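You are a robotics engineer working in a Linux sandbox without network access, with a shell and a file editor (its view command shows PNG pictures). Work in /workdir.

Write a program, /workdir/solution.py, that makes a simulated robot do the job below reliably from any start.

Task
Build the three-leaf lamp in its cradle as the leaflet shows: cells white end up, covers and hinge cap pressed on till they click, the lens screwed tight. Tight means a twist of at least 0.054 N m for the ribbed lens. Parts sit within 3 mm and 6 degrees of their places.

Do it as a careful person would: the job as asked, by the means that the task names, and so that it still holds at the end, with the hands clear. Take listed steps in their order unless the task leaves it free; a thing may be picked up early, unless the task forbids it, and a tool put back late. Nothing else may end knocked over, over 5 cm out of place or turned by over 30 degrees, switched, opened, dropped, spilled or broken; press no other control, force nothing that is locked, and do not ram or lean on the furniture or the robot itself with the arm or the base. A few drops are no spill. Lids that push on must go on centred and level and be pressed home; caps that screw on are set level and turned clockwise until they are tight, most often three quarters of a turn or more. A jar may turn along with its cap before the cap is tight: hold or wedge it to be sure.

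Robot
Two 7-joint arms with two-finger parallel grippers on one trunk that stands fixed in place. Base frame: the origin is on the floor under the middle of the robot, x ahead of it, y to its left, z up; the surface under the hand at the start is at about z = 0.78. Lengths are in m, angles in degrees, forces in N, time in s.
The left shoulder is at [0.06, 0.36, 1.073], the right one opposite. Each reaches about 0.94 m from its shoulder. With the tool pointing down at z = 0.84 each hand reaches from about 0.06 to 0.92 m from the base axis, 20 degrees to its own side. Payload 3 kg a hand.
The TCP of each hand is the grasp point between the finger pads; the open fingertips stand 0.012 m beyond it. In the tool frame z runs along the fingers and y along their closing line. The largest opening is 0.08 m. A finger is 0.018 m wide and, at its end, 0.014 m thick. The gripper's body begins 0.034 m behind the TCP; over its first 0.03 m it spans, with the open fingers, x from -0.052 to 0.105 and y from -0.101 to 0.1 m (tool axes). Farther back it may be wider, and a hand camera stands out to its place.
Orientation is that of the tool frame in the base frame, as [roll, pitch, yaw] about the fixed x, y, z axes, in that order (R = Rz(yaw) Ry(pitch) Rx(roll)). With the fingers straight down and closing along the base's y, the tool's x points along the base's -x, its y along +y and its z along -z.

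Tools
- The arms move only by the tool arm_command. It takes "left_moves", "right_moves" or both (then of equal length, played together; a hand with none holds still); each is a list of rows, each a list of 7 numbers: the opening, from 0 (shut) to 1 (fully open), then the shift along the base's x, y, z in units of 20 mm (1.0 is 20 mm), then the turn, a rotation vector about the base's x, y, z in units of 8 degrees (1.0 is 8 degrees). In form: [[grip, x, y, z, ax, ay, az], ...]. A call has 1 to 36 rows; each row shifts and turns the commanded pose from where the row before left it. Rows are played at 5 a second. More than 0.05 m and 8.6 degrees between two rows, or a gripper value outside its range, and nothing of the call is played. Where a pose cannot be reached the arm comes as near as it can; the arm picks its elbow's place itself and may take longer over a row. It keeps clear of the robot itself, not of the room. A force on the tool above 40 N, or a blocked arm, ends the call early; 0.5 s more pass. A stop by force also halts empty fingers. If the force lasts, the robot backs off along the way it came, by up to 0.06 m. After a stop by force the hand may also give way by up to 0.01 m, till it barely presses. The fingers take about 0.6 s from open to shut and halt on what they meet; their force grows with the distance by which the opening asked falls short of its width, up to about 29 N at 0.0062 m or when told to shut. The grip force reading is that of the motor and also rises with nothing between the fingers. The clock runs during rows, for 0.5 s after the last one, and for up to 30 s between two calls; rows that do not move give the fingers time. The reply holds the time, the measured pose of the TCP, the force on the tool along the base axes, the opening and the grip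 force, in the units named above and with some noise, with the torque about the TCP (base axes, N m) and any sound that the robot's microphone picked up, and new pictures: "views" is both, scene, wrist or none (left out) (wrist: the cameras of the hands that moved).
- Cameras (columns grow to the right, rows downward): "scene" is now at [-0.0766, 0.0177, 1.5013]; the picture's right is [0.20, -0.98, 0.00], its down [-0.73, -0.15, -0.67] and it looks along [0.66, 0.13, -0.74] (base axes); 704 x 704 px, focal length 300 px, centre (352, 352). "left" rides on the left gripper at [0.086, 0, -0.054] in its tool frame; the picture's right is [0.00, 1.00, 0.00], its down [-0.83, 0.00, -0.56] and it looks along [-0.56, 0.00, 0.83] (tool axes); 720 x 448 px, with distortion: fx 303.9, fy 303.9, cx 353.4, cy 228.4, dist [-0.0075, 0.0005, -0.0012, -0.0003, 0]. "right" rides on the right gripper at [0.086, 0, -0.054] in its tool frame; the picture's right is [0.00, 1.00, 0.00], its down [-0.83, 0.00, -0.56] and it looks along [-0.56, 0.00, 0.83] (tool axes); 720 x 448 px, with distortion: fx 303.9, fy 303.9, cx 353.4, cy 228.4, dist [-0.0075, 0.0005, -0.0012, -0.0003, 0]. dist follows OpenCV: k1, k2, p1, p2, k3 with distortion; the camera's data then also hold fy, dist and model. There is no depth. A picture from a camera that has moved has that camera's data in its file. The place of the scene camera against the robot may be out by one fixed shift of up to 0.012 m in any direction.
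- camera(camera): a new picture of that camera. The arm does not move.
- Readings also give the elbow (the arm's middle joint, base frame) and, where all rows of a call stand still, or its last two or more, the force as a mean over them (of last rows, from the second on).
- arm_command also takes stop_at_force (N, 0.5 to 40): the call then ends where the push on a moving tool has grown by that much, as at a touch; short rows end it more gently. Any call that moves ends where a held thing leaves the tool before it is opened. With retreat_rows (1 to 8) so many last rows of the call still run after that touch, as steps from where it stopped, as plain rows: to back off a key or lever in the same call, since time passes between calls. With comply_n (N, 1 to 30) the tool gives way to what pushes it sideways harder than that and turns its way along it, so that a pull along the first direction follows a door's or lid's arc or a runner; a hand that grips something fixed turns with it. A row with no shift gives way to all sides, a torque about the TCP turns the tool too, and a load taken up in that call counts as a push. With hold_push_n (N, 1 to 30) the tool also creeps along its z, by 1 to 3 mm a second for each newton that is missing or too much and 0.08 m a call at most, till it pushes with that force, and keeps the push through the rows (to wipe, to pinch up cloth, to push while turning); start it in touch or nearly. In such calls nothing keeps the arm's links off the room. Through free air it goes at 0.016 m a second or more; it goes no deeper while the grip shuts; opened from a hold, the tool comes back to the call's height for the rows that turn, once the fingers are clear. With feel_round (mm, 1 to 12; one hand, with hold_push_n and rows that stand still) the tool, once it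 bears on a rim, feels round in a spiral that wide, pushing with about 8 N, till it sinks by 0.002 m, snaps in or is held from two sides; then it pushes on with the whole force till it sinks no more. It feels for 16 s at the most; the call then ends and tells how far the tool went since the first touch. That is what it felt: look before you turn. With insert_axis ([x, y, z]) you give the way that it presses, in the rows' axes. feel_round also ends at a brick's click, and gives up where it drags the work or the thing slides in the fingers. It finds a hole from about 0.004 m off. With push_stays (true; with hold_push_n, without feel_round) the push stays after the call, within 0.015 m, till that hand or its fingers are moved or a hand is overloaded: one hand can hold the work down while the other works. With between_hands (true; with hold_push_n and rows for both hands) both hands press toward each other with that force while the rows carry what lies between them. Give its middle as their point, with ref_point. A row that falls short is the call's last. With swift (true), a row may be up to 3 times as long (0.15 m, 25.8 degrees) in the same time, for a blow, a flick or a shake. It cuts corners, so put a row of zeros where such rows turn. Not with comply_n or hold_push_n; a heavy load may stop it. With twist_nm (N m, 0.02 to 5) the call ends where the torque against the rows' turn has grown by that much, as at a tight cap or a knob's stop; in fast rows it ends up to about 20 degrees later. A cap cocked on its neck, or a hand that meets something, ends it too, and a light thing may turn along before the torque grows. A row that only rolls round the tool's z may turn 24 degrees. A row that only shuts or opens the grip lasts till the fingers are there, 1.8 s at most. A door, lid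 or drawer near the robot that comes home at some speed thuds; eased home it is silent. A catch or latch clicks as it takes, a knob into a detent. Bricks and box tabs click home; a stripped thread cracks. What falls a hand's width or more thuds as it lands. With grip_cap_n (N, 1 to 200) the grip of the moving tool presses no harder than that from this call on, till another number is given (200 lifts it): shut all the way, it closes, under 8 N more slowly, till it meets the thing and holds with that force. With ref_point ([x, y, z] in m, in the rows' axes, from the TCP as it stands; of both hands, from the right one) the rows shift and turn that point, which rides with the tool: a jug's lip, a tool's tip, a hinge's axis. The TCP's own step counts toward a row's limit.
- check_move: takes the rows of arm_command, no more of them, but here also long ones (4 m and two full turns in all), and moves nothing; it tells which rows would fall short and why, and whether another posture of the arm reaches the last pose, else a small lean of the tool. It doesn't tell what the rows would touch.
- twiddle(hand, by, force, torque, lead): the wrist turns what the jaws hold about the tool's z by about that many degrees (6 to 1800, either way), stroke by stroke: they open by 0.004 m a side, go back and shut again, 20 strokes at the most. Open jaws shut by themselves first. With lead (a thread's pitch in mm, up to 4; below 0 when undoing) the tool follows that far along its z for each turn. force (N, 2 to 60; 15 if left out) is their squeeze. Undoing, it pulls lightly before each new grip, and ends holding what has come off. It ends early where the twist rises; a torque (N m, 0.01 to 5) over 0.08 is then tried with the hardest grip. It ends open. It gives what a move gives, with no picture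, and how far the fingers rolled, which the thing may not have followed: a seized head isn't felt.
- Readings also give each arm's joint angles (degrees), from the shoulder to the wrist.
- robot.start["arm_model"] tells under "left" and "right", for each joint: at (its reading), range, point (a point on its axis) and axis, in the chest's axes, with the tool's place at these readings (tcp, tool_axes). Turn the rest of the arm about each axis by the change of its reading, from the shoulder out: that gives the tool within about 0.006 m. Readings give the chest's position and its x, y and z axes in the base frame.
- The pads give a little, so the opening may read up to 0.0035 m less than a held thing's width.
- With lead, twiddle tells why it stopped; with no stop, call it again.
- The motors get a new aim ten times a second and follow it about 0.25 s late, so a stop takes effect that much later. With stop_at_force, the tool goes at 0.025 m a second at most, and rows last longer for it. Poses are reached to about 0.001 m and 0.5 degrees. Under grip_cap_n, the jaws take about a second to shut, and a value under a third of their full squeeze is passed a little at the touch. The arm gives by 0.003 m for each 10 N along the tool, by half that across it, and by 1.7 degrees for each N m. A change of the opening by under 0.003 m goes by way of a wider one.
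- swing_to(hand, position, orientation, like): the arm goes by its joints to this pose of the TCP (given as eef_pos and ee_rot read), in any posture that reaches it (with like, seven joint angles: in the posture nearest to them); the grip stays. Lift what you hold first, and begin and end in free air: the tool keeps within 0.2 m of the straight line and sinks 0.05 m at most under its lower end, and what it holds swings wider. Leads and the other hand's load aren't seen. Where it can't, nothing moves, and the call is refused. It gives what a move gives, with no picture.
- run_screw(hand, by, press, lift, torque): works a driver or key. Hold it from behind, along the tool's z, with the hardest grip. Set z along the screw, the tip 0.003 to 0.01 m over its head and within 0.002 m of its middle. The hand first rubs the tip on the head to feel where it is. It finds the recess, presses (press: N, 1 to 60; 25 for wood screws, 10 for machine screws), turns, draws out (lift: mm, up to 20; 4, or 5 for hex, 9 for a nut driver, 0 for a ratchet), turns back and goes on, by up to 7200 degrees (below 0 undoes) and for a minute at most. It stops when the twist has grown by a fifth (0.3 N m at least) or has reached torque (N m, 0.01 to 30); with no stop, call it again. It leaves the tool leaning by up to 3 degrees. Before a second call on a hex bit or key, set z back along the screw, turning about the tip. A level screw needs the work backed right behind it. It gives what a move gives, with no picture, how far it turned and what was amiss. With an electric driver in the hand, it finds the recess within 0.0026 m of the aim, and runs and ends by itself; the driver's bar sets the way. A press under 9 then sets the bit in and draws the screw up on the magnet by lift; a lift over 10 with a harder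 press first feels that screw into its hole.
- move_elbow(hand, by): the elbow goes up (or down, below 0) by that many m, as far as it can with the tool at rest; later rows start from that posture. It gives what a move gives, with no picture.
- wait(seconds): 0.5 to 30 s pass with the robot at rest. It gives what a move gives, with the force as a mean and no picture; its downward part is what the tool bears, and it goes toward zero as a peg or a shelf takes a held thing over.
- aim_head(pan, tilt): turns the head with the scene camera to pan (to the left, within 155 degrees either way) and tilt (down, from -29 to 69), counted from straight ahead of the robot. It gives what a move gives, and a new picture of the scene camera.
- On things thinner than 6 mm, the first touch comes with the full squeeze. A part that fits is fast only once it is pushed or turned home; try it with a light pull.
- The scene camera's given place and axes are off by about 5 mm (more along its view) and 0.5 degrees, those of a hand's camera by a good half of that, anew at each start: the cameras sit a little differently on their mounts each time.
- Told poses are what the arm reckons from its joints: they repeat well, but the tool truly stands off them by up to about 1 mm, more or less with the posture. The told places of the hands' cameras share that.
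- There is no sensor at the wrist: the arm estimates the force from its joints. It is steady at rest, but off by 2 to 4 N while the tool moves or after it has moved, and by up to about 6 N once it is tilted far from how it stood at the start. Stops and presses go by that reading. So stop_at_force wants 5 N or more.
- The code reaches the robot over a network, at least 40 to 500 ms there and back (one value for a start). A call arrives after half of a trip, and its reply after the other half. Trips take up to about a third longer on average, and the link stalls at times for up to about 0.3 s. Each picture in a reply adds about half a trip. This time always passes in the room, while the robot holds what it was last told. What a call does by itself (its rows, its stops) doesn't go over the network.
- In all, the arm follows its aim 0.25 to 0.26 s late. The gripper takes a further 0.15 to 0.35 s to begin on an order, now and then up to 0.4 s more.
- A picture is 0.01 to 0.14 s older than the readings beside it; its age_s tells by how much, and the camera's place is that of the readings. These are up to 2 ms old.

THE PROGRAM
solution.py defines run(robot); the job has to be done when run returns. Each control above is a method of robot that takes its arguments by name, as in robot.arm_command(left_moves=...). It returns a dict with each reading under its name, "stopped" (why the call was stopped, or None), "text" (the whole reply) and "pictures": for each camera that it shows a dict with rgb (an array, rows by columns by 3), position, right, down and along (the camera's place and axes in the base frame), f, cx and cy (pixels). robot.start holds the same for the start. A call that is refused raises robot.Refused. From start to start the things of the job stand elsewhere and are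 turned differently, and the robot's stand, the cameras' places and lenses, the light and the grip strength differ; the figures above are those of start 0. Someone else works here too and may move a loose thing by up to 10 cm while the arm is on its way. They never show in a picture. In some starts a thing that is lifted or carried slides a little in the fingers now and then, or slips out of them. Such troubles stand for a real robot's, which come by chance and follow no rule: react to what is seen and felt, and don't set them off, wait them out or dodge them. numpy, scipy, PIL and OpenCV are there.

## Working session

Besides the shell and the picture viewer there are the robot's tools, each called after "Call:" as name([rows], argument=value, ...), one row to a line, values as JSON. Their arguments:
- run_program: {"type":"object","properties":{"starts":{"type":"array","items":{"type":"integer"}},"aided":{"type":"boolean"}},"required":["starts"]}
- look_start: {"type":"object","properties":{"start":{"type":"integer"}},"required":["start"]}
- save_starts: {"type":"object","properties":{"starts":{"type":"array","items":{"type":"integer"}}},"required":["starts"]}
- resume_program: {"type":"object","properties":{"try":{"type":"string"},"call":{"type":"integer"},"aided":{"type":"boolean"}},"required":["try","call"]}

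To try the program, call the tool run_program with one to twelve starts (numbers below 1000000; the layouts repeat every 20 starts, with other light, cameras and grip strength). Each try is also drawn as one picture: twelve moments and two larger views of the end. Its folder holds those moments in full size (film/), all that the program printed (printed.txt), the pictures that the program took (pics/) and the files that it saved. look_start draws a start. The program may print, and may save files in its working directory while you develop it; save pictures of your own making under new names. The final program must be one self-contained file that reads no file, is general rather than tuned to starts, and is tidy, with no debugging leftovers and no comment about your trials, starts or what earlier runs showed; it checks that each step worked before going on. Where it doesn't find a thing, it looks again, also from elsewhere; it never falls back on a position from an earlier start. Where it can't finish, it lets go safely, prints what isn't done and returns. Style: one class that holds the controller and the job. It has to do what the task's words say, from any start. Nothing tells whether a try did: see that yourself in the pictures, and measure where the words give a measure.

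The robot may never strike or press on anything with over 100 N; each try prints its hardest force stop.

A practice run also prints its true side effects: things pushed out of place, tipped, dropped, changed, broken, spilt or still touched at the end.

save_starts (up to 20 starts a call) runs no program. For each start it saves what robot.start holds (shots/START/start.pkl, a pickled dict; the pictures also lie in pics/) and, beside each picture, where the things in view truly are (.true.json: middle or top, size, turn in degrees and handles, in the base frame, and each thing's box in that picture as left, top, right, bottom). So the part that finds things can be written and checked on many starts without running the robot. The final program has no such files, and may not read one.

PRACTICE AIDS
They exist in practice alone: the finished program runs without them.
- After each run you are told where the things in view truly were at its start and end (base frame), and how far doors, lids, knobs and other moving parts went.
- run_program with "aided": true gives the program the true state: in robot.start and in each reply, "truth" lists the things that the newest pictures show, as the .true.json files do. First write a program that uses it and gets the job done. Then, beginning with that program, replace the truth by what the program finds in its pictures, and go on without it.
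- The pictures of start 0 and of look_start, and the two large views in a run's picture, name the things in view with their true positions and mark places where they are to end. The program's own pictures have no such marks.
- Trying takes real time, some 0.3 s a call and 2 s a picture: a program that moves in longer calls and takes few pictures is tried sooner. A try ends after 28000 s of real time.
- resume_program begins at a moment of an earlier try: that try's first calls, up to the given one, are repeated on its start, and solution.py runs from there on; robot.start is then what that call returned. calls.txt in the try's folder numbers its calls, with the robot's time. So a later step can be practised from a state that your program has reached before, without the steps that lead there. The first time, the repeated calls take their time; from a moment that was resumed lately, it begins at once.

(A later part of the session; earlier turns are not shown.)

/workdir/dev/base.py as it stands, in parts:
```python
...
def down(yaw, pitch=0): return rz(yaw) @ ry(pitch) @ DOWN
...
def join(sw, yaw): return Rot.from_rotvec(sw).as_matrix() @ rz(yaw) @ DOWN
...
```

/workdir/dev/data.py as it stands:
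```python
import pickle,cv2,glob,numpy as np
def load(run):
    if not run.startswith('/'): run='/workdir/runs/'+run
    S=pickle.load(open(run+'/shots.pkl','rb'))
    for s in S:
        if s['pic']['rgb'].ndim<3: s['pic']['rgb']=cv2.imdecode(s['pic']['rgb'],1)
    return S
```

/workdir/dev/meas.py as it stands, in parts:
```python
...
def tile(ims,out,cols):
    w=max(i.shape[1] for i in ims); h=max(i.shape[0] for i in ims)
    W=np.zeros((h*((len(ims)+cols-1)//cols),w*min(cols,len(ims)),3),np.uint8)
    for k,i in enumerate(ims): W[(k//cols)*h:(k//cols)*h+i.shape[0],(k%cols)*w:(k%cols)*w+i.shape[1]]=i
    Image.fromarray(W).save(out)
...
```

View /workdir/v/a.png

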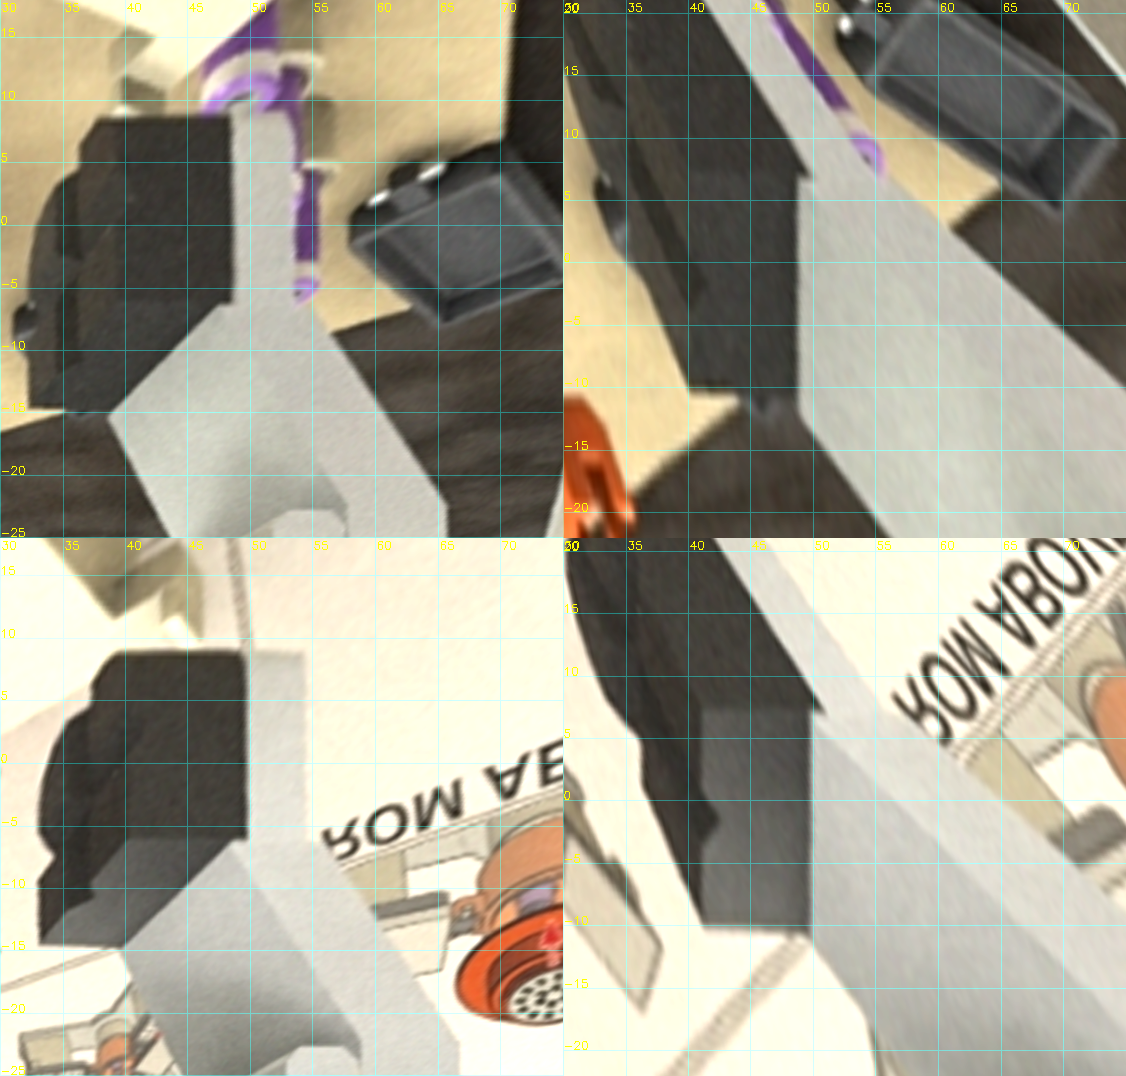

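```bash
cd /workdir; python3 - <<'E'
import sys; sys.path.insert(0,'dev')
from meas import *
from data import load
for r in (20,24):
  for h in ('left','right'):
    o=[]
    for s in load(f'012_start{r}'):
      if s['hand']==h:
        R=Rot.from_euler('xyz',s['state'][h+'_ee_rot'],degrees=True).as_matrix(); p=np.array(s['state'][h+'_eef_pos'])
        o.append(((s['pic']['position']-p)@R*1000))
    o=np.array(o); print(r,h,o.mean(0).round(2),o.std(0).round(2),o[:6].round(1).tolist())
import json
for s in (0,1,2,7):
    S=pickle.load(open(f'shots/{s}/start.pkl','rb'))
    for h in ('left','right'):
        R=Rot.from_euler('xyz',S[h+'_ee_rot'],degrees=True).as_matrix(); p=np.array(S[h+'_eef_pos'])
        print(s,h,((S['pictures'][h]['position']-p)@R*1000).round(1),S['pictures'][h]['f'],S['pictures'][h]['dist'][:2],S['pictures']['scene']['f'],S[h+'_eef_pos'])
E
cat runs/011_start12/pics/339_right.json
```

```text
20 left [ 86.47  -0.21 -54.44] [0.3  0.19 0.18] [[86.2, -0.5, -54.5], [86.5, -0.1, -53.9], [86.6, 0.0, -54.3], [86.1, -0.5, -54.7], [85.8, -0.0, -54.5], [86.4, -0.1, -54.5]]
20 right [ 86.35   0.91 -53.73] [0.55 0.36 0.21] [[86.7, 1.0, -53.5], [86.7, 0.9, -53.4], [86.4, 0.9, -54.0], [85.4, 1.1, -53.5], [85.0, -0.2, -53.9], [86.5, 0.8, -54.0]]
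24 left [ 86.09  -0.34 -54.46] [0.28 0.27 0.17] [[85.8, -0.3, -54.5], [86.5, -0.0, -54.7], [85.9, -0.0, -54.6], [85.8, -0.3, -54.2], [85.8, -0.0, -54.3], [86.1, -0.2, -54.7]]
24 right [ 87.07   0.16 -53.72] [0.46 0.49 0.32] [[87.0, -0.1, -53.8], [87.3, -0.3, -53.6], [87.1, -0.1, -54.7], [86.8, 1.1, -53.8], [85.7, 0.9, -53.7], [87.1, -0.1, -53.5]]
0 left [ 86.    0.2 -54.5] 303.9 [-0.0075  0.0005] 300.3 [0.5788, 0.3245, 1.1024]
0 right [ 85.4  -0.6 -53.6] 303.9 [-0.0075  0.0005] 300.3 [0.5592, -0.2259, 1.137]
1 left [ 86.2  -0.5 -54.5] 303.9 [-0.0075  0.0005] 326.5 [0.4201, 0.5767, 1.1543]
1 right [ 87.1   0.3 -53.7] 303.9 [-0.0075  0.0005] 326.5 [0.5286, -0.4087, 1.0639]
2 left [ 85.8  -0.2 -54.4] 303.9 [-0.0075  0.0005] 281.9 [0.5597, 0.0281, 1.1237]
2 right [ 86.5  -1.4 -53.3] 303.9 [-0.0075  0.0005] 281.9 [0.4424, -0.3879, 1.1368]
7 left [ 86.1   0.6 -54.5] 303.9 [-0.0075  0.0005] 317.6 [0.6542, 0.1117, 1.0553]
7 right [ 85.2  -0.6 -53.7] 303.9 [-0.0075  0.0005] 317.6 [0.5015, -0.3287, 1.1318]
{"position": [0.6751, -0.0434, 0.9658], "right": [-0.5015, -0.8651, -0.0014], "down": [-0.7115, 0.4116, 0.5696], "along": [-0.4923, 0.2866, -0.8219], "f": 303.9, "cx": 353.4, "cy": 228.4, "fy": 303.9, "dist": [-0.0075, 0.0005, -0.0012, -0.0003, 0], "model": "radial", "age_s": 0.08}
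```

```bash
mkdir -p /workdir/src; cd /workdir; cat > src/a_geom.py <<'E'
"""Builds the three-leaf lamp in its cradle with two arms and their hand cameras.

Lengths are in mm and angles in degrees. A pose is a 4 x 4 matrix in the base frame.
Every part is modelled as a few convex solids; the same models serve to find the parts in
pictures, to measure how they sit in the fingers, and to keep the hands clear of things.
"""
from functools import lru_cache
from types import SimpleNamespace as Record

import cv2
import numpy as np
from numpy.linalg import inv, norm
from scipy.spatial import ConvexHull
from scipy.spatial.transform import Rotation


# ---------------------------------------------------------------- poses

def shift(x=0.0, y=0.0, z=0.0):
    pose = np.eye(4)
    pose[:3, 3] = x, y, z
    return pose


def spin(vector):
    """The turn about the origin by a rotation vector."""
    pose = np.eye(4)
    pose[:3, :3] = cv2.Rodrigues(np.radians(np.asarray(vector, float)))[0]
    return pose


def turn(axis, angle):
    return spin([angle * (axis == name) for name in "xyz"])


def rotvec(pose):
    return Rotation.from_matrix(pose[:3, :3]).as_rotvec(degrees=True)


def carry(pose, points):
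    return np.asarray(points) @ pose[:3, :3].T + pose[:3, 3]


def placed(pose, point):
    """The orientation of pose, at point."""
    return shift(*(np.asarray(point) - pose[:3, 3])) @ pose


def angle_between(a, b):
    return np.degrees(np.arctan2(norm(np.cross(a, b)), np.dot(a, b)))


def unit(vectors):
    return vectors / np.maximum(norm(vectors, axis=-1, keepdims=True), 1e-9)


def heading(vector):
    return np.degrees(np.arctan2(vector[1], vector[0]))


def wrap(angle, period=360.0):
    return (angle + period / 2) % period - period / 2


def upright(pose):
    """The pose turned the shortest way till its z points up."""
    axis = unit(np.cross(pose[:3, 2], UP))
    return placed(spin(axis * angle_between(pose[:3, 2], UP)) @ pose, pose[:3, 3])


UP = np.array([0.0, 0.0, 1.0])
DOWN = turn("y", 180)


# ---------------------------------------------------------------- solids

def solid(points, colour=None, hides=True):
    """A convex solid. Without a colour its edges are not looked for in pictures."""
    return Record(points=np.asarray(points, float), colour=colour, hides=hides)


def box(xs, ys, zs, colour=None):
    return solid([(x, y, z) for x in xs for y in ys for z in zs], colour)


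def ring(radius, z, sides=36):
    angles = np.linspace(0, 2 * np.pi, sides, endpoint=False)
    radius *= 2 / (1 + np.cos(np.pi / sides))
    return np.c_[radius * np.cos(angles), radius * np.sin(angles), np.full(sides, z)]


def lathe(profile, colour=None, sides=36):
    return solid(np.vstack([ring(radius, z, sides) for radius, z in profile]), colour)


def outline(length, width, corner, z):
    """A rectangle with round corners."""
    arc = [(np.cos(a), np.sin(a)) for a in np.linspace(0, np.pi / 2, 4)]
    quarter = np.array([(length / 2 + corner * (c - 1), width / 2 + corner * (s - 1), z) for c, s in arc])
    half = np.vstack([quarter, quarter[::-1] * (-1, 1, 1)])
    return np.vstack([half, half * (-1, -1, 1)])


def slab(length, width, corner, profile, colour, hides=True):
    layers = [outline(length - 2 * inset, width - 2 * inset, corner - inset, z) for inset, z in profile]
    return solid(np.vstack(layers), colour, hides)


def moved(pose, solids):
    return [solid(carry(pose, s.points), s.colour, s.hides) for s in solids]


def threefold(solids):
    return [s for angle in (0, 120, 240) for s in moved(turn("z", angle), solids)]


def loop(points, normal=UP):
    """A closed line that shows on a face, as edges."""
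    return [(a, b, normal, normal) for a, b in zip(points, np.roll(points, -1, axis=0))]


def hull_edges(hull):
    for face, neighbours in enumerate(hull.neighbors):
        for corner, other in enumerate(neighbours):
            first, second = hull.equations[[face, other], :3]
            if other > face and first @ second < 0.99999:
                a, b = hull.points[np.delete(hull.simplices[face], corner)]
                yield a, b, first, second


def skin(hull, spacing):
    """Points spread over the faces of a hull."""
    points = []
    for corners in hull.points[hull.simplices]:
        apex = np.argmax(norm(np.roll(corners, 1, 0) - np.roll(corners, -1, 0), axis=1))
        a, b, c = np.roll(corners, -apex, 0)
        u, v = np.meshgrid(*(np.linspace(0, 1, int(norm(p - a) / spacing) + 2) for p in (b, c)))
        points.append(a + np.c_[u[u + v < 1.001], v[u + v < 1.001]] @ np.array([b - a, c - a]))
    points = np.vstack(points)
    return points[np.unique((points / (0.6 * spacing)).round(), axis=0, return_index=True)[1]]


def shape(solids, marks=(), spacing=3.0):
    """Solids and marks, with their planes, points along their edges and points on their skin."""
    hulls = [ConvexHull(s.points) for s in solids]
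    edges = [(*edge, s.colour) for s, hull in zip(solids, hulls) if s.colour for edge in hull_edges(hull)]
    rows, colours = [np.empty((0, 13))], []
    for a, b, first, second, colour in edges + [(*mark, None) for mark in marks]:
        count = max(1, round(norm(b - a) / 2))
        points = a + np.outer((np.arange(count) + 0.5) / count, b - a)
        rows.append(np.c_[points, np.tile(np.r_[(b - a) / count, first, second, colour is None], (count, 1))])
        colours += [COLOURS.index(colour or "any")] * count
    rows = np.vstack(rows)
    planes = [np.unique(hull.equations.round(4), axis=0) for s, hull in zip(solids, hulls) if s.hides]
    corners = np.vstack([s.points for s in solids])
    middle = (corners.min(0) + corners.max(0)) / 2
    return Record(
        solids=solids, corners=corners, middle=middle, radius=norm(corners - middle, axis=1).max(),
        planes=np.vstack(planes).astype(np.float32), starts=np.cumsum([0] + [len(p) for p in planes[:-1]]),
        points=rows[:, :3], steps=rows[:, 3:6], first=rows[:, 6:9], second=rows[:, 9:12], colours=np.array(colours, int),
        sharp=(rows[:, 12] > 0) | ((rows[:, 6:9] * rows[:, 9:12]).sum(1) < 0.6),
        skin=np.vstack([skin(hull, spacing) for hull in hulls]) if spacing else corners)


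def thing(kind, form, pose):
    return Record(kind=kind, form=form, pose=pose)


def centre(item):
    return carry(item.pose, item.form.middle)


def distances(form, points):
    """How far points (in the frame of the form) lie outside it; negative inside."""
    heights = points.astype(np.float32) @ form.planes[:, :3].T + form.planes[:, 3]
    return np.maximum.reduceat(heights, form.starts, axis=1).min(1)


def hidden(points, eye, item, margin):
    """Which points the item, grown by margin, hides from the eye."""
    back = inv(item.pose)
    points, eye, form = carry(back, points), carry(back, eye), item.form
    rays, to_middle = points - eye, form.middle - eye
    along = np.clip(rays @ to_middle / (rays * rays).sum(1), 0, 1)
    result = norm(along[:, None] * rays - to_middle, axis=1) < form.radius + 1
    if result.any():
        near = points[result].astype(np.float32) @ form.planes[:, :3].T + form.planes[:, 3] - margin
        far = (form.planes[:, :3] @ eye + form.planes[:, 3] - margin).astype(np.float32)
        cross = near / np.where(near == far, 1, near - far)
        enter = np.where(near > 0, np.where(far > 0, 2, cross), 0)
        leave = np.where(far > 0, np.where(near > 0, -1, cross), 1)
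        result[result] = (np.maximum.reduceat(enter, form.starts, axis=1)
                          < np.minimum.reduceat(leave, form.starts, axis=1)).any(1)
    return result


COLOURS = ["any", "orange", "purple", "white", "dark", "tan"]
E
cat > src/b_models.py <<'E'


# ---------------------------------------------------------------- models

def hub_form():
    prongs = [s for y in (-6, 6) for s in (
        box((26, 41.2), (y - 1.5, y + 1.5), (59, 66.5), "orange"),
        box((26, 31.8), (y - 1.5, y + 1.5), (66.5, 73), "orange"),
        box((35.3, 41.2), (y - 1.5, y + 1.5), (66.5, 73), "orange"))]
    body = [lathe([(5, 0), (13, 4), (13, 25)], "any", 24),
            lathe([(15, 25), (27.5, 35), (27.5, 72)], "orange"),
            lathe([(24.2, 72), (24.2, 75)], "orange")]
    holes = [edge for angle in (60, 180, 300) for edge in loop(carry(turn("z", angle) @ shift(x=14), ring(7.6, 72, 20)))]
    return shape(body + threefold(prongs), holes)


def cell_form():
    return shape([lathe([(7, 0), (7, 41)], "purple", 24), lathe([(7, 41), (7, 46)], "white", 24),
                  lathe([(7, 46), (7, 49)], "purple", 24), lathe([(4.5, 49), (4.5, 49.3), (2.5, 50)], "any", 16)], spacing=2)


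def leaf_form():
    walls = [box((-41, 41), (17 * s, 19.5 * s), (1, 12.5)) for s in (-1, 1)]
    walls += [box((39 * s, 41.5 * s), (-18, 18), (1, 12.5)) for s in (-1, 1)]
    pin = moved(shift(50.8, 0, 7) @ turn("x", 90), [lathe([(1.5, -9), (1.5, 9)], "any", 12)])
    return shape([slab(84, 40, 4.5, [(1.2, 0), (0, 1.2), (0, 11.8), (1.2, 13)], "dark", hides=False),
                  box((-40, 40), (-18, 18), (0.5, 3)), box((42, 55), (-3.5, 3.5), (3.5, 10.5), "dark"), *walls, *pin],
                 loop(outline(78, 34, 1.5, 12.8)))


def strip_form():
    lights = [edge for x in (-31, -21, -11, 11, 21, 31) for y in (-9, 0, 9)
              for edge in loop(np.array([(x + a, y + b, 2.2) for a, b in ((-1.5, -1.5), (1.5, -1.5), (1.5, 1.5), (-1.5, 1.5))]))]
    return shape([box((-37, 37), (-15, 15), (0, 1.6), "white"), box((-4, 4), (-6, 6), (1.6, 5), "dark")])


def cover_form():
    return shape([slab(84, 40, 4.5, [(1.5, 4), (0, 5.5), (0, 11.5), (1.5, 13)], "white"),
                  slab(76, 32, 2, [(0, 0), (0, 4)], "white")])


def cap_form():
    return shape([lathe([(41, 0), (41, 3)], "orange", 48), lathe([(26.7, 3), (26.7, 19.5)], "orange"),
                  lathe([(21.5, 19.5), (21.5, 25.5)], "orange"), lathe([(19, 25.5), (19, 26)], "white")],
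                 loop(ring(24.5, 0), -UP))


def lens_form():
    return shape([lathe([(25.5, 0), (25.5, 17), (23.5, 20.5), (18, 23.5), (10, 25.3), (2, 26)], "white")],
                 loop(ring(22, 0), -UP))


def cradle_form():
    arm = [box((22, 124), (-19, 19), (0, 6), "white"), box((63, 120), (-13, 13), (6, 69), "tan"),
           box((109, 121), (-24, 24), (63, 69), "tan"),
           *(box((109, 121), (21 * s, 24 * s), (69, 75), "tan") for s in (-1, 1))]
    pins = [s for y in (-11, 11) for s in moved(shift(36.5, y), [lathe([(2.3, 6), (2.3, 72)], "any", 10)])]
    return shape([lathe([(33, 0), (33, 6)], "white"), lathe([(22, 6), (22, 31)], "tan"), *pins, *threefold(arm)],
                 loop(ring(14, 31)))


@lru_cache(maxsize=None)
def hand_form(opening):
    """The gripper with its camera and wrist, in the tool frame."""
    solids = [box((-22, 22), (-102, 102), (-105, -34)), box((-31, 31), (-45, 45), (-105, -70)),
              box((-52, -20), (-17, 17), (-85, -43)), box((20, 106), (-19, 19), (-100, -62)),
              lathe([(46, -250), (46, -105)], sides=10), box((-30, 30), (-95, 95), (-150, -105))]
    for side in (-1, 1):
        inner, outer = opening / 2, opening / 2 + 14.5
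        solids.append(solid([(x, side * y, z) for x, z in ((-9, -6), (9, -6), (-9, 9), (9, 9), (-5, 12), (5, 12)) for y in (inner, outer)]))
        solids.append(solid([(x, side * (inner + y), z) for x in (-10, 10)
                             for y, z in ((8, -6), (14.5, -6), (27, -22), (27, -34), (11, -34), (11, -22))]))
    return shape(solids, spacing=None)


def finger_marks(opening):
    """The borders of the black pads as the hand's camera sees them."""
    lines = [((9, 9.1, -5), (9, 9.1, 8)), ((8, 9.1, -6), (-8, 9.1, -6)), ((9, 0, 9), (9, 8, 9)), ((-9, 1, -6), (-9, 8, -6))]
    facing = np.array([0.7, 0, -0.7])
    marks = [(*((np.array(line) + (0, opening / 2, 0)) * (1, side, 1)), facing, facing) for line in lines for side in (-1, 1)]
    return shape([box((-1, 1), (-1, 1), (-1, 1))], marks)


FORMS = {"hub": hub_form(), "cell": cell_form(), "leaf": leaf_form(), "strip": strip_form(),
         "cover": cover_form(), "cap": cap_form(), "lens": lens_form(), "cradle": cradle_form()}
E
cat > src/c_vision.py <<'E'


# ---------------------------------------------------------------- pictures

BOARD_RGB = np.array([165.0, 150.0, 120.0])


def ramp(value, low, high):
    return np.clip((value - low) / (high - low), 0, 1)


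def make_view(picture, eye, gain):
    """An undistorted, white-balanced picture with its gradients and a map for each colour."""
    lens = np.array([[picture["f"], 0, picture["cx"]], [0, picture.get("fy", picture["f"]), picture["cy"]], [0, 0, 1]])
    size = picture["rgb"].shape[1::-1]
    maps = cv2.initUndistortRectifyMap(lens, np.array(picture.get("dist", np.zeros(5)), float), None, lens, size, cv2.CV_32FC1)
    rgb = cv2.remap(picture["rgb"].astype(np.float32), *maps, cv2.INTER_CUBIC, borderMode=cv2.BORDER_REPLICATE)
    rgb = np.maximum(rgb, 0) * np.float32(gain)
    smooth = cv2.GaussianBlur(rgb, (0, 0), 0.7)
    level = cv2.GaussianBlur(rgb.mean(2), (0, 0), 4)[..., None] + 25
    slopes = [cv2.Scharr(smooth, cv2.CV_32F, dx, 1 - dx) / 32 / level for dx in (1, 0)]
    return Record(rgb=rgb, lens=lens, size=size, eye=eye, slopes=slopes, colours=colour_maps(rgb), fingers=[])


def colour_maps(rgb):
    def tints(blur):
        image = cv2.GaussianBlur(rgb, (0, 0), blur)
        red, green, blue = np.log(image + 6).transpose(2, 0, 1)
        return image.mean(2), red - green, blue - green

    light, red, blue = tints(0.8)
    orange = ramp(red, 0.4, 0.6) * ramp(blue, 0.0, -0.15)
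    purple = ramp(blue, 0.18, 0.33) * ramp(red, 0.03, 0.13)
    white = ramp(light, 70, 110) * ramp(blue - red, -0.21, -0.13) * ramp(red, -0.2, -0.12) * ramp(blue, 0.25, 0.15)
    tan = ramp(light, 50, 80) * ramp(blue - red, -0.15, -0.22) * ramp(red, 0.3, 0.2) * ramp(red, -0.05, 0.02)
    light, red, blue = tints(1.5)
    dark = ramp(light, 125, 95) * ramp(blue - red, -0.13, -0.03) * ramp(red, -0.2, -0.1) * ramp(blue, 0.25, 0.15)
    return np.stack([np.ones_like(light), orange, purple, white, dark, tan]).astype(np.float32)


def project(view, points):
    local = carry(inv(view.eye), points)
    return local[..., :2] / np.maximum(local[..., 2:], 1) * np.diag(view.lens)[:2] + view.lens[:2, 2]


def at_height(view, pixels, z):
    """Where the rays through pixels meet the level z."""
    pixels = np.asarray(pixels, float)
    flat = (pixels - view.lens[:2, 2]) / np.diag(view.lens)[:2]
    rays = np.concatenate([flat, np.ones_like(flat[..., :1])], -1) @ view.eye[:3, :3].T
    return view.eye[:3, 3] + rays * (z - view.eye[2, 3]) / np.minimum(rays[..., 2:], -1e-3)


def sample(image, pixels):
    return cv2.remap(image, pixels.astype(np.float32), None, cv2.INTER_LINEAR)


def in_frame(view, pixels, border=3):
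    return ((pixels > border) & (pixels < np.array(view.size) - 1 - border)).all(-1)


def visible_edges(items, view, others, limit):
    """Points on those edges of the items that should show in the view, with their normals in the picture."""
    eye, rows = view.eye[:3, 3], []
    for item in items:
        form = item.form
        rays = carry(inv(item.pose), eye) - form.points
        first, second = (rays * form.first).sum(1) > 0, (rays * form.second).sum(1) > 0
        keep = (first != second) | (first & form.sharp)
        steps, outward = (v[keep] @ item.pose[:3, :3].T for v in (form.steps, form.first + form.second))
        rows.append(np.c_[carry(item.pose, form.points[keep]), steps, outward, (first != second)[keep], form.colours[keep]])
    rows = np.vstack(rows)
    pixels = project(view, rows[:, :3])
    steps = project(view, rows[:, :3] + rows[:, 3:6]) - pixels
    normals = unit(steps[:, ::-1] * (1, -1))
    normals[((project(view, rows[:, :3] + 0.1 * rows[:, 6:9]) - pixels) * normals).sum(1) < 0] *= -1
    lengths = norm(steps, axis=1) * in_frame(view, pixels) * (carry(inv(view.eye), rows[:, :3])[:, 2] > 15)
    spacing = max(1.5, lengths.sum() / limit)
    counts = np.diff(np.floor(np.cumsum(lengths) / spacing), prepend=0)
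    index = np.flatnonzero(counts)
    for item in items:
        index = index[~hidden(rows[index, :3], eye, item, -0.15)]
    unhindered = len(index)
    for item in others + view.fingers:
        index = index[~hidden(rows[index, :3], eye, item, 0.6)]
    return Record(points=rows[index, :3], pixels=pixels[index], normals=normals[index], rim=rows[index, 9] > 0,
                  colours=rows[index, 10].astype(int), lengths=counts[index] * spacing, shown=len(index) / max(unhindered, 1))


def edge_profiles(view, edges, reach):
    """How much each pixel across an edge point looks like that edge, from 0 to 1, and the raw slopes."""
    offsets = np.arange(-reach, reach + 1)
    normals = edges.normals[:, None]
    pixels = edges.pixels[:, None] + offsets[:, None] * normals
    dx, dy = (sample(slope, pixels) for slope in view.slopes)
    across = norm(dx * normals[..., :1] + dy * normals[..., 1:], axis=2)
    along = norm(dx * normals[..., 1:] - dy * normals[..., :1], axis=2)
    slope = np.maximum(across - along, 0).astype(np.float32)
    peak = slope / (cv2.dilate(slope, np.ones((1, 5))) + 1e-6)
    strength = slope ** 2 / (slope ** 2 + 0.035 ** 2) * peak ** 3
    x, y = np.clip((pixels - 2.5 * normals).round().astype(int), 0, np.array(view.size) - 1).transpose(2, 0, 1)
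    inside = view.colours[edges.colours[:, None], y, x]
    return (strength * (0.4 + 0.6 * inside)).astype(np.float32), across


def edge_motion(view, edges, frame):
    """How many pixels each edge point moves across its edge per mm and degree of motion in frame."""
    local = carry(inv(view.eye), edges.points)
    scaled = edges.normals * np.diag(view.lens)[:2] / local[:, 2:]
    pull = np.c_[scaled, -(scaled * local[:, :2]).sum(1) / local[:, 2]] @ view.eye[:3, :3].T @ frame[:3, :3]
    return np.c_[pull, np.radians(np.cross(carry(inv(frame), edges.points), pull))]


def search_step(profiles, motion, weights, guess, spread, share):
    """The motion that puts most edge points on edges: a random search that narrows down."""
    rng = np.random.default_rng(0)
    reach = profiles.shape[1] // 2
    rows = np.arange(len(motion)) * profiles.shape[1] + reach
    mean, root, best = np.zeros(6), np.diag(spread * share), np.zeros((1, 6))
    for blur in np.geomspace(max(reach / 9, 1), 0.8, 6):
        soft = cv2.dilate(profiles, np.ones((1, 2 * int(blur) + 1)))
        soft = cv2.GaussianBlur(soft, (2 * int(2 * blur) + 1, 1), blur)
        soft[:, [0, -1]] = 0
        steps = np.vstack([best, mean + rng.standard_normal((500, 6)) @ root.T])
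        moves = np.clip(np.rint(steps @ motion.T), -reach, reach).astype(int)
        scores = soft.ravel()[rows + moves] @ weights - 0.006 * (((steps + guess) / spread) ** 2).sum(1)
        best = steps[np.argsort(-scores)[:30]]
        mean = best[:10].mean(0)
        root = 1.2 * np.linalg.cholesky(np.cov(best.T) + np.diag((0.01 * spread) ** 2))
    return best[0]


def polish_step(profiles, slopes, motion, lengths, guess, spread):
    """The robust least-squares motion that takes each edge point to the nearest edge."""
    reach = profiles.shape[1] // 2
    offsets, rows = np.arange(-reach, reach + 1), np.arange(len(motion))
    found = np.argmax((profiles * np.exp(-offsets ** 2 / 12))[:, 1:-1], axis=1) + 1
    before, at, after = (slopes[rows, found + k] for k in (-1, 0, 1))
    misses = offsets[found] + np.clip(0.5 * (after - before) / np.maximum(2 * at - before - after, 1e-6), -0.7, 0.7)
    noise = np.hypot(0.35, 0.12 * norm(motion[:, :3], axis=1))
    step = np.zeros(6)
    for width in (3, 2, 1.5, 1.5):
        weights = profiles[rows, found] * lengths / 15 / noise ** 2 / (1 + ((misses - motion @ step) / noise / width) ** 2) ** 2
        information = motion.T @ (weights[:, None] * motion) + np.diag(spread ** -2.0)
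        step = np.linalg.solve(information, motion.T @ (weights * misses) - guess / spread ** 2)
    return step


def fit(items, views, others, spread, axes=None):
    """Moves the items as one till their edges lie on those of the views.

    spread is how far (3 x mm, 3 x degrees, along axes) they may be off. The result holds the
    motion, the moved items and how well the pictures bear them out.
    """
    spread = np.array(spread, float)
    frame = placed(np.eye(4) if axes is None else axes, np.mean([centre(item) for item in items], axis=0))
    guess = np.zeros(6)
    for share in (1.0, 0.35, 0, 0, None):
        motion = frame @ shift(*guess[:3]) @ spin(guess[3:]) @ inv(frame)
        trial = [thing(item.kind, item.form, motion @ item.pose) for item in items]
        seen = [(view, visible_edges(trial, view, others, 400)) for view in views]
        seen = [(view, edges) for view, edges in seen if len(edges.points) > 5]
        if not seen:
            return Record(motion=np.eye(4), items=items, support=0.0, length=0.0, shown=0.0, off=0.0)
        moves = np.vstack([edge_motion(view, edges, frame @ shift(*guess[:3])) for view, edges in seen])
        lengths = np.concatenate([edges.lengths for _, edges in seen])
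        rims = np.concatenate([edges.rim for _, edges in seen])
        reach = int(np.clip(2.5 * (share or 0) * np.percentile(norm(moves * spread, axis=1), 90), 5, 70))
        profiles, slopes = (np.vstack(part) for part in zip(*(edge_profiles(*pair, reach) for pair in seen)))
        weights = lengths * np.where(rims, 1, 0.5)
        if share:
            guess += search_step(profiles, moves, weights / weights.sum(), guess, spread, share)
        elif share == 0:
            guess += polish_step(profiles, slopes, moves, weights, guess, spread)
    support = profiles[:, reach - 1:reach + 2].max(1) @ weights / weights.sum()
    return Record(motion=motion, items=trial, support=support, length=weights.sum(),
                  shown=max(edges.shown for _, edges in seen), off=norm(guess / spread))
E
cat > dev/lib.py <<'E'
import glob,sys
exec(''.join(open(f).read() for f in sorted(glob.glob('/workdir/src/[a-d]_*.py'))))
from data import load
from meas import tile
from PIL import Image
NOMINAL=shift(86,0,-54)@np.block([[Rotation.from_euler('xyz',[-34.23,0,90],degrees=True).as_matrix(),np.zeros((3,1))],[np.zeros((1,3)),np.ones((1,1))]])
def toolpose(st,h):
    T=shift(*np.array(st[h+'_eef_pos'])*1000); T[:3,:3]=Rotation.from_euler('xyz',st[h+'_ee_rot'],degrees=True).as_matrix(); return T
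def toldeye(p):
    T=shift(*np.array(p['position'])*1000); T[:3,:3]=Rotation.from_matrix(np.array([p['right'],p['down'],p['along']]).T).as_matrix(); return T
def draw(view,items,others=[],k=4,box=None,gain=1.0,pad=25):
    e=visible_edges(items,view,others,1500)
    if box is None:
        lo=np.maximum(e.pixels.min(0)-pad,0).astype(int); hi=np.minimum(e.pixels.max(0)+pad,view.size).astype(int); box=(*lo,*hi)
    x0,y0,x1,y1=box
    if k>20: k=k/max(x1-x0,y1-y0)
    im=cv2.resize(np.clip(view.rgb[y0:y1,x0:x1]*gain,0,255).astype(np.uint8),None,fx=k,fy=k,interpolation=cv2.INTER_CUBIC)
    for p,r in zip(e.pixels,e.rim):
        q=((p-(x0,y0)+0.5)*k-0.5)
        cv2.circle(im,tuple((q*16).round().astype(int).tolist()),12,(0,255,0) if r else (0,200,255),-1,cv2.LINE_AA,4)
    return im
def six(T): return np.r_[T[:3,3],rotvec(T)]
np.set_printoptions(precision=2,suppress=True,linewidth=200)
E
cat > dev/t1.py <<'E'
from lib import *
import time,pickle
ims=[];out={}
for r in (20,23,28,39,37,24):
  S=load(f'012_start{r}')
  for h in('left','right'):
    res=[]
    for s in S:
        if s['hand']!=h or s['name']!='fingers': continue
        w=s['state'][h+'_width']*1000
        v=make_view(s['pic'],NOMINAL,1.0)
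        t=time.time()
        it=thing('f',finger_marks(w),np.eye(4))
        f=fit([it],[v],[],[2.5,2.5,2.5,.02,.02,.3])
        res.append('%s %.2f'%(six(f.motion)[[0,1,2,5]],f.support))
        if w>70 and r in(20,28,39): ims.append(draw(v,f.items,k=2,gain=1.3))
    print(r,h,*res,'%.2f'%(time.time()-t))
tile(ims,'/workdir/v/a.png',2)
E
cd dev; time python3 t1.py
```

```text
20 left [-0.65  0.49  0.41  0.02] 0.72 [-2.14 -0.33 -0.7  -0.  ] 0.56 [-1.35  0.5  -0.86  0.09] 0.98 0.02
20 right [-2.6  -1.69  5.42  0.02] 0.69 [-2.66 -0.71  5.4  -0.  ] 0.55 [-2.75 -1.75  5.69  0.03] 0.83 0.01
23 left [ 5.14  0.69 -4.    0.03] 0.75 [ 2.86  0.05 -3.9  -0.  ] 0.55 [ 5.05  0.7  -4.5  -0.04] 0.82 0.01
23 right [ 3.15 -0.46 -1.43 -0.03] 0.76 [ 1.03  0.21 -1.43  0.  ] 0.52 [ 2.95 -0.41 -1.92  0.06] 0.85 0.02
28 left [-0.75  1.94  0.44  0.05] 0.77 [-2.27  2.67 -0.18  0.01] 0.51 [-0.96  1.93 -0.47 -0.05] 0.85 0.01
28 right [ 0.44 -0.92  0.87  0.02] 0.71 [-0.57 -1.7   1.53 -0.01] 0.58 [ 0.11 -0.91  1.19  0.1 ] 0.81 0.01
39 left [-2.26  1.68  2.46  0.01] 0.77 [-3.12  0.8   1.32  0.  ] 0.54 [ 1.34 -0.73 -0.73 -0.02] 0.81 0.01
39 right [-0.33  1.85  1.61  0.03] 0.71 [-1.37  1.05  2.33  0.  ] 0.57 [-0.66  1.76  2.29 -0.07] 0.76 0.01
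37 left [-1.82 -0.61  7.58  0.02] 0.67 [-1.36 -1.96  7.26 -0.  ] 0.55 [-0.65 -1.2   7.19 -0.04] 0.87 0.01
37 right [-2.41 -0.79  7.09  0.03] 0.67 [ 0.66 -1.94  4.36  0.  ] 0.37 [-2.77 -0.85  7.52  0.05] 0.73 0.01
24 left [-3.93 -1.21  3.21 -0.04] 0.76 [-0.    1.34  0.05 -0.01] 0.44 [ 0.11  1.37 -0.07 -0.18] 0.79 0.01
24 right [-1.27 -0.77  2.59 -0.01] 0.71 [-2.36  0.04  3.35  0.01] 0.56 [-1.45 -0.77  3.29  0.02] 0.79 0.01
real	0m5.382s
user	0m4.540s
sys	0m0.403s
```

View /workdir/v/a.png

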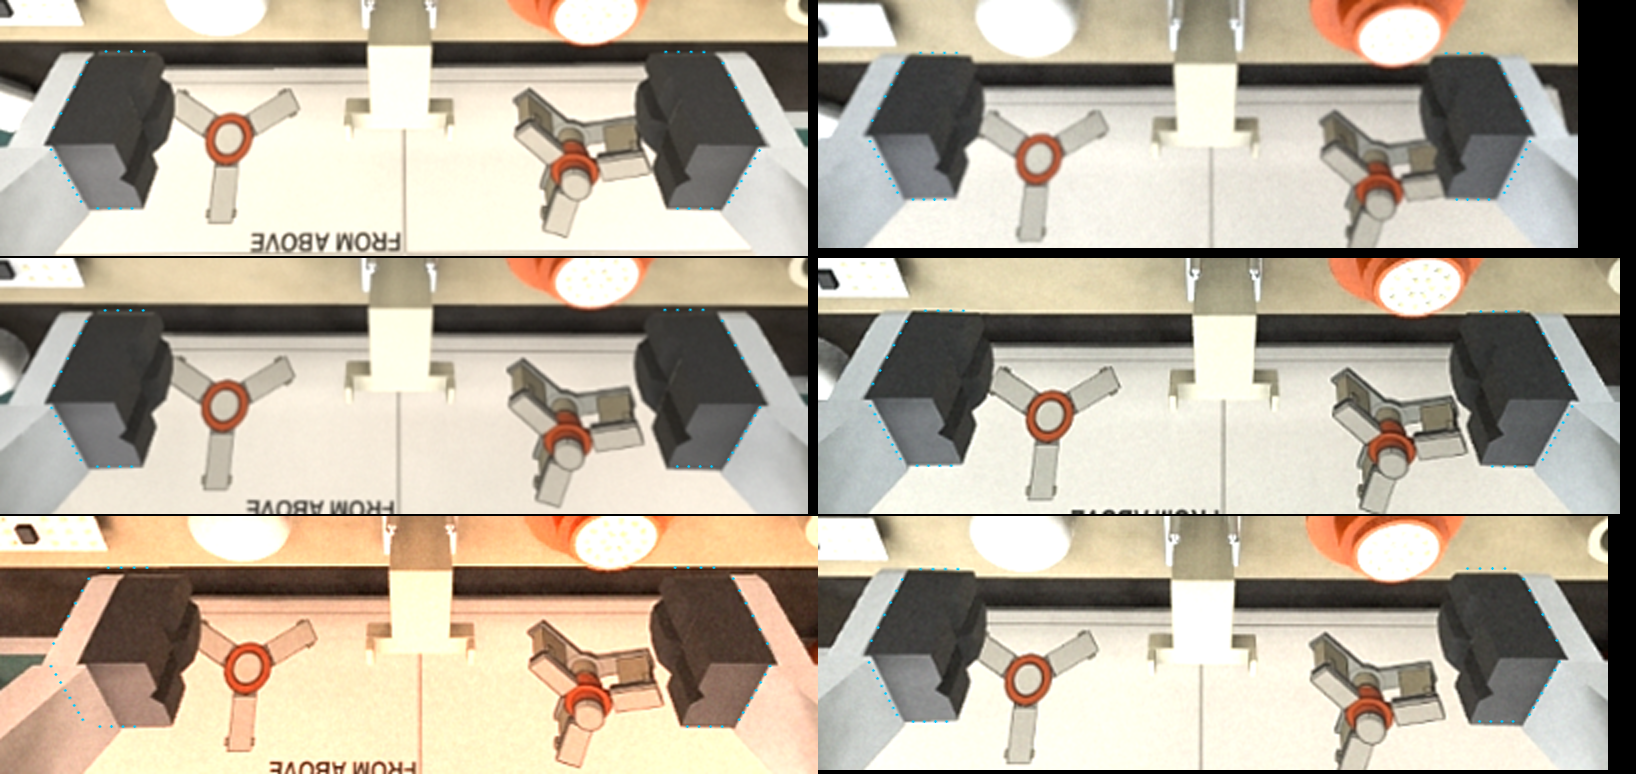

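```bash
cd /workdir/dev; cat >> lib.py <<'E'
import pickle
def calT(c): return shift(*c[:3]*1000)@spin(np.degrees(c[3:]))
def boardgain(s,S,eye):
    v=Record(eye=eye,lens=np.array([[s['pic']['f'],0,s['pic']['cx']],[0,s['pic']['f'],s['pic']['cy']],[0,0,1]]),size=(720,448))
    P=np.array([[x,y,788] for x in np.linspace(-80,110,12) for y in np.linspace(-360,360,40)])+(S[0],S[1],0)
    uv=project(v,P).round().astype(int); ok=(uv[:,0]>0)&(uv[:,0]<719)&(uv[:,1]>0)&(uv[:,1]<300)
    return BOARD_RGB/np.median(s['pic']['rgb'][uv[ok,1],uv[ok,0]],0)
def views12(run,hand='left',names=None,S=(600,0),cal='cal12.pkl'):
    c=calT(pickle.load(open('/workdir/dev/'+cal,'rb'))[hand]); out=[]
    shots=load(run)
    g=np.median([boardgain(s,S,toldeye(s['pic'])) for s in shots if s['hand']==hand],0)
    for i,s in enumerate(shots):
        if s['hand']!=hand or (names and s['name'] not in names): continue
        v=make_view(s['pic'],toldeye(s['pic'])@c,g); v.shot=s; v.i=i; v.tool=toolpose(s['state'],hand)
        v.fingers=[thing('hand',hand_form(round(s['state'][hand+'_width']*1000)),v.tool)]
        out.append(v)
    return out
E
cat > t2.py <<'E'
from lib import *
V=views12('004_start12',names=['cradle'])
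cr=thing('cradle',FORMS['cradle'],shift(600,0,788))
f=fit([cr],V,[],[2,2,2,.5,.5,1]); print(six(inv(cr.pose)@f.items[0].pose),f.support,len(V))
tile([draw(v,[cr],k=880,gain=1.2) for v in V[1:8:2]],'/workdir/v/a.png',2)
E
python3 t2.py
```

```text
[ 1.46  0.16 -0.46  0.03  0.17 -0.07] 0.44245671212633264 7
```

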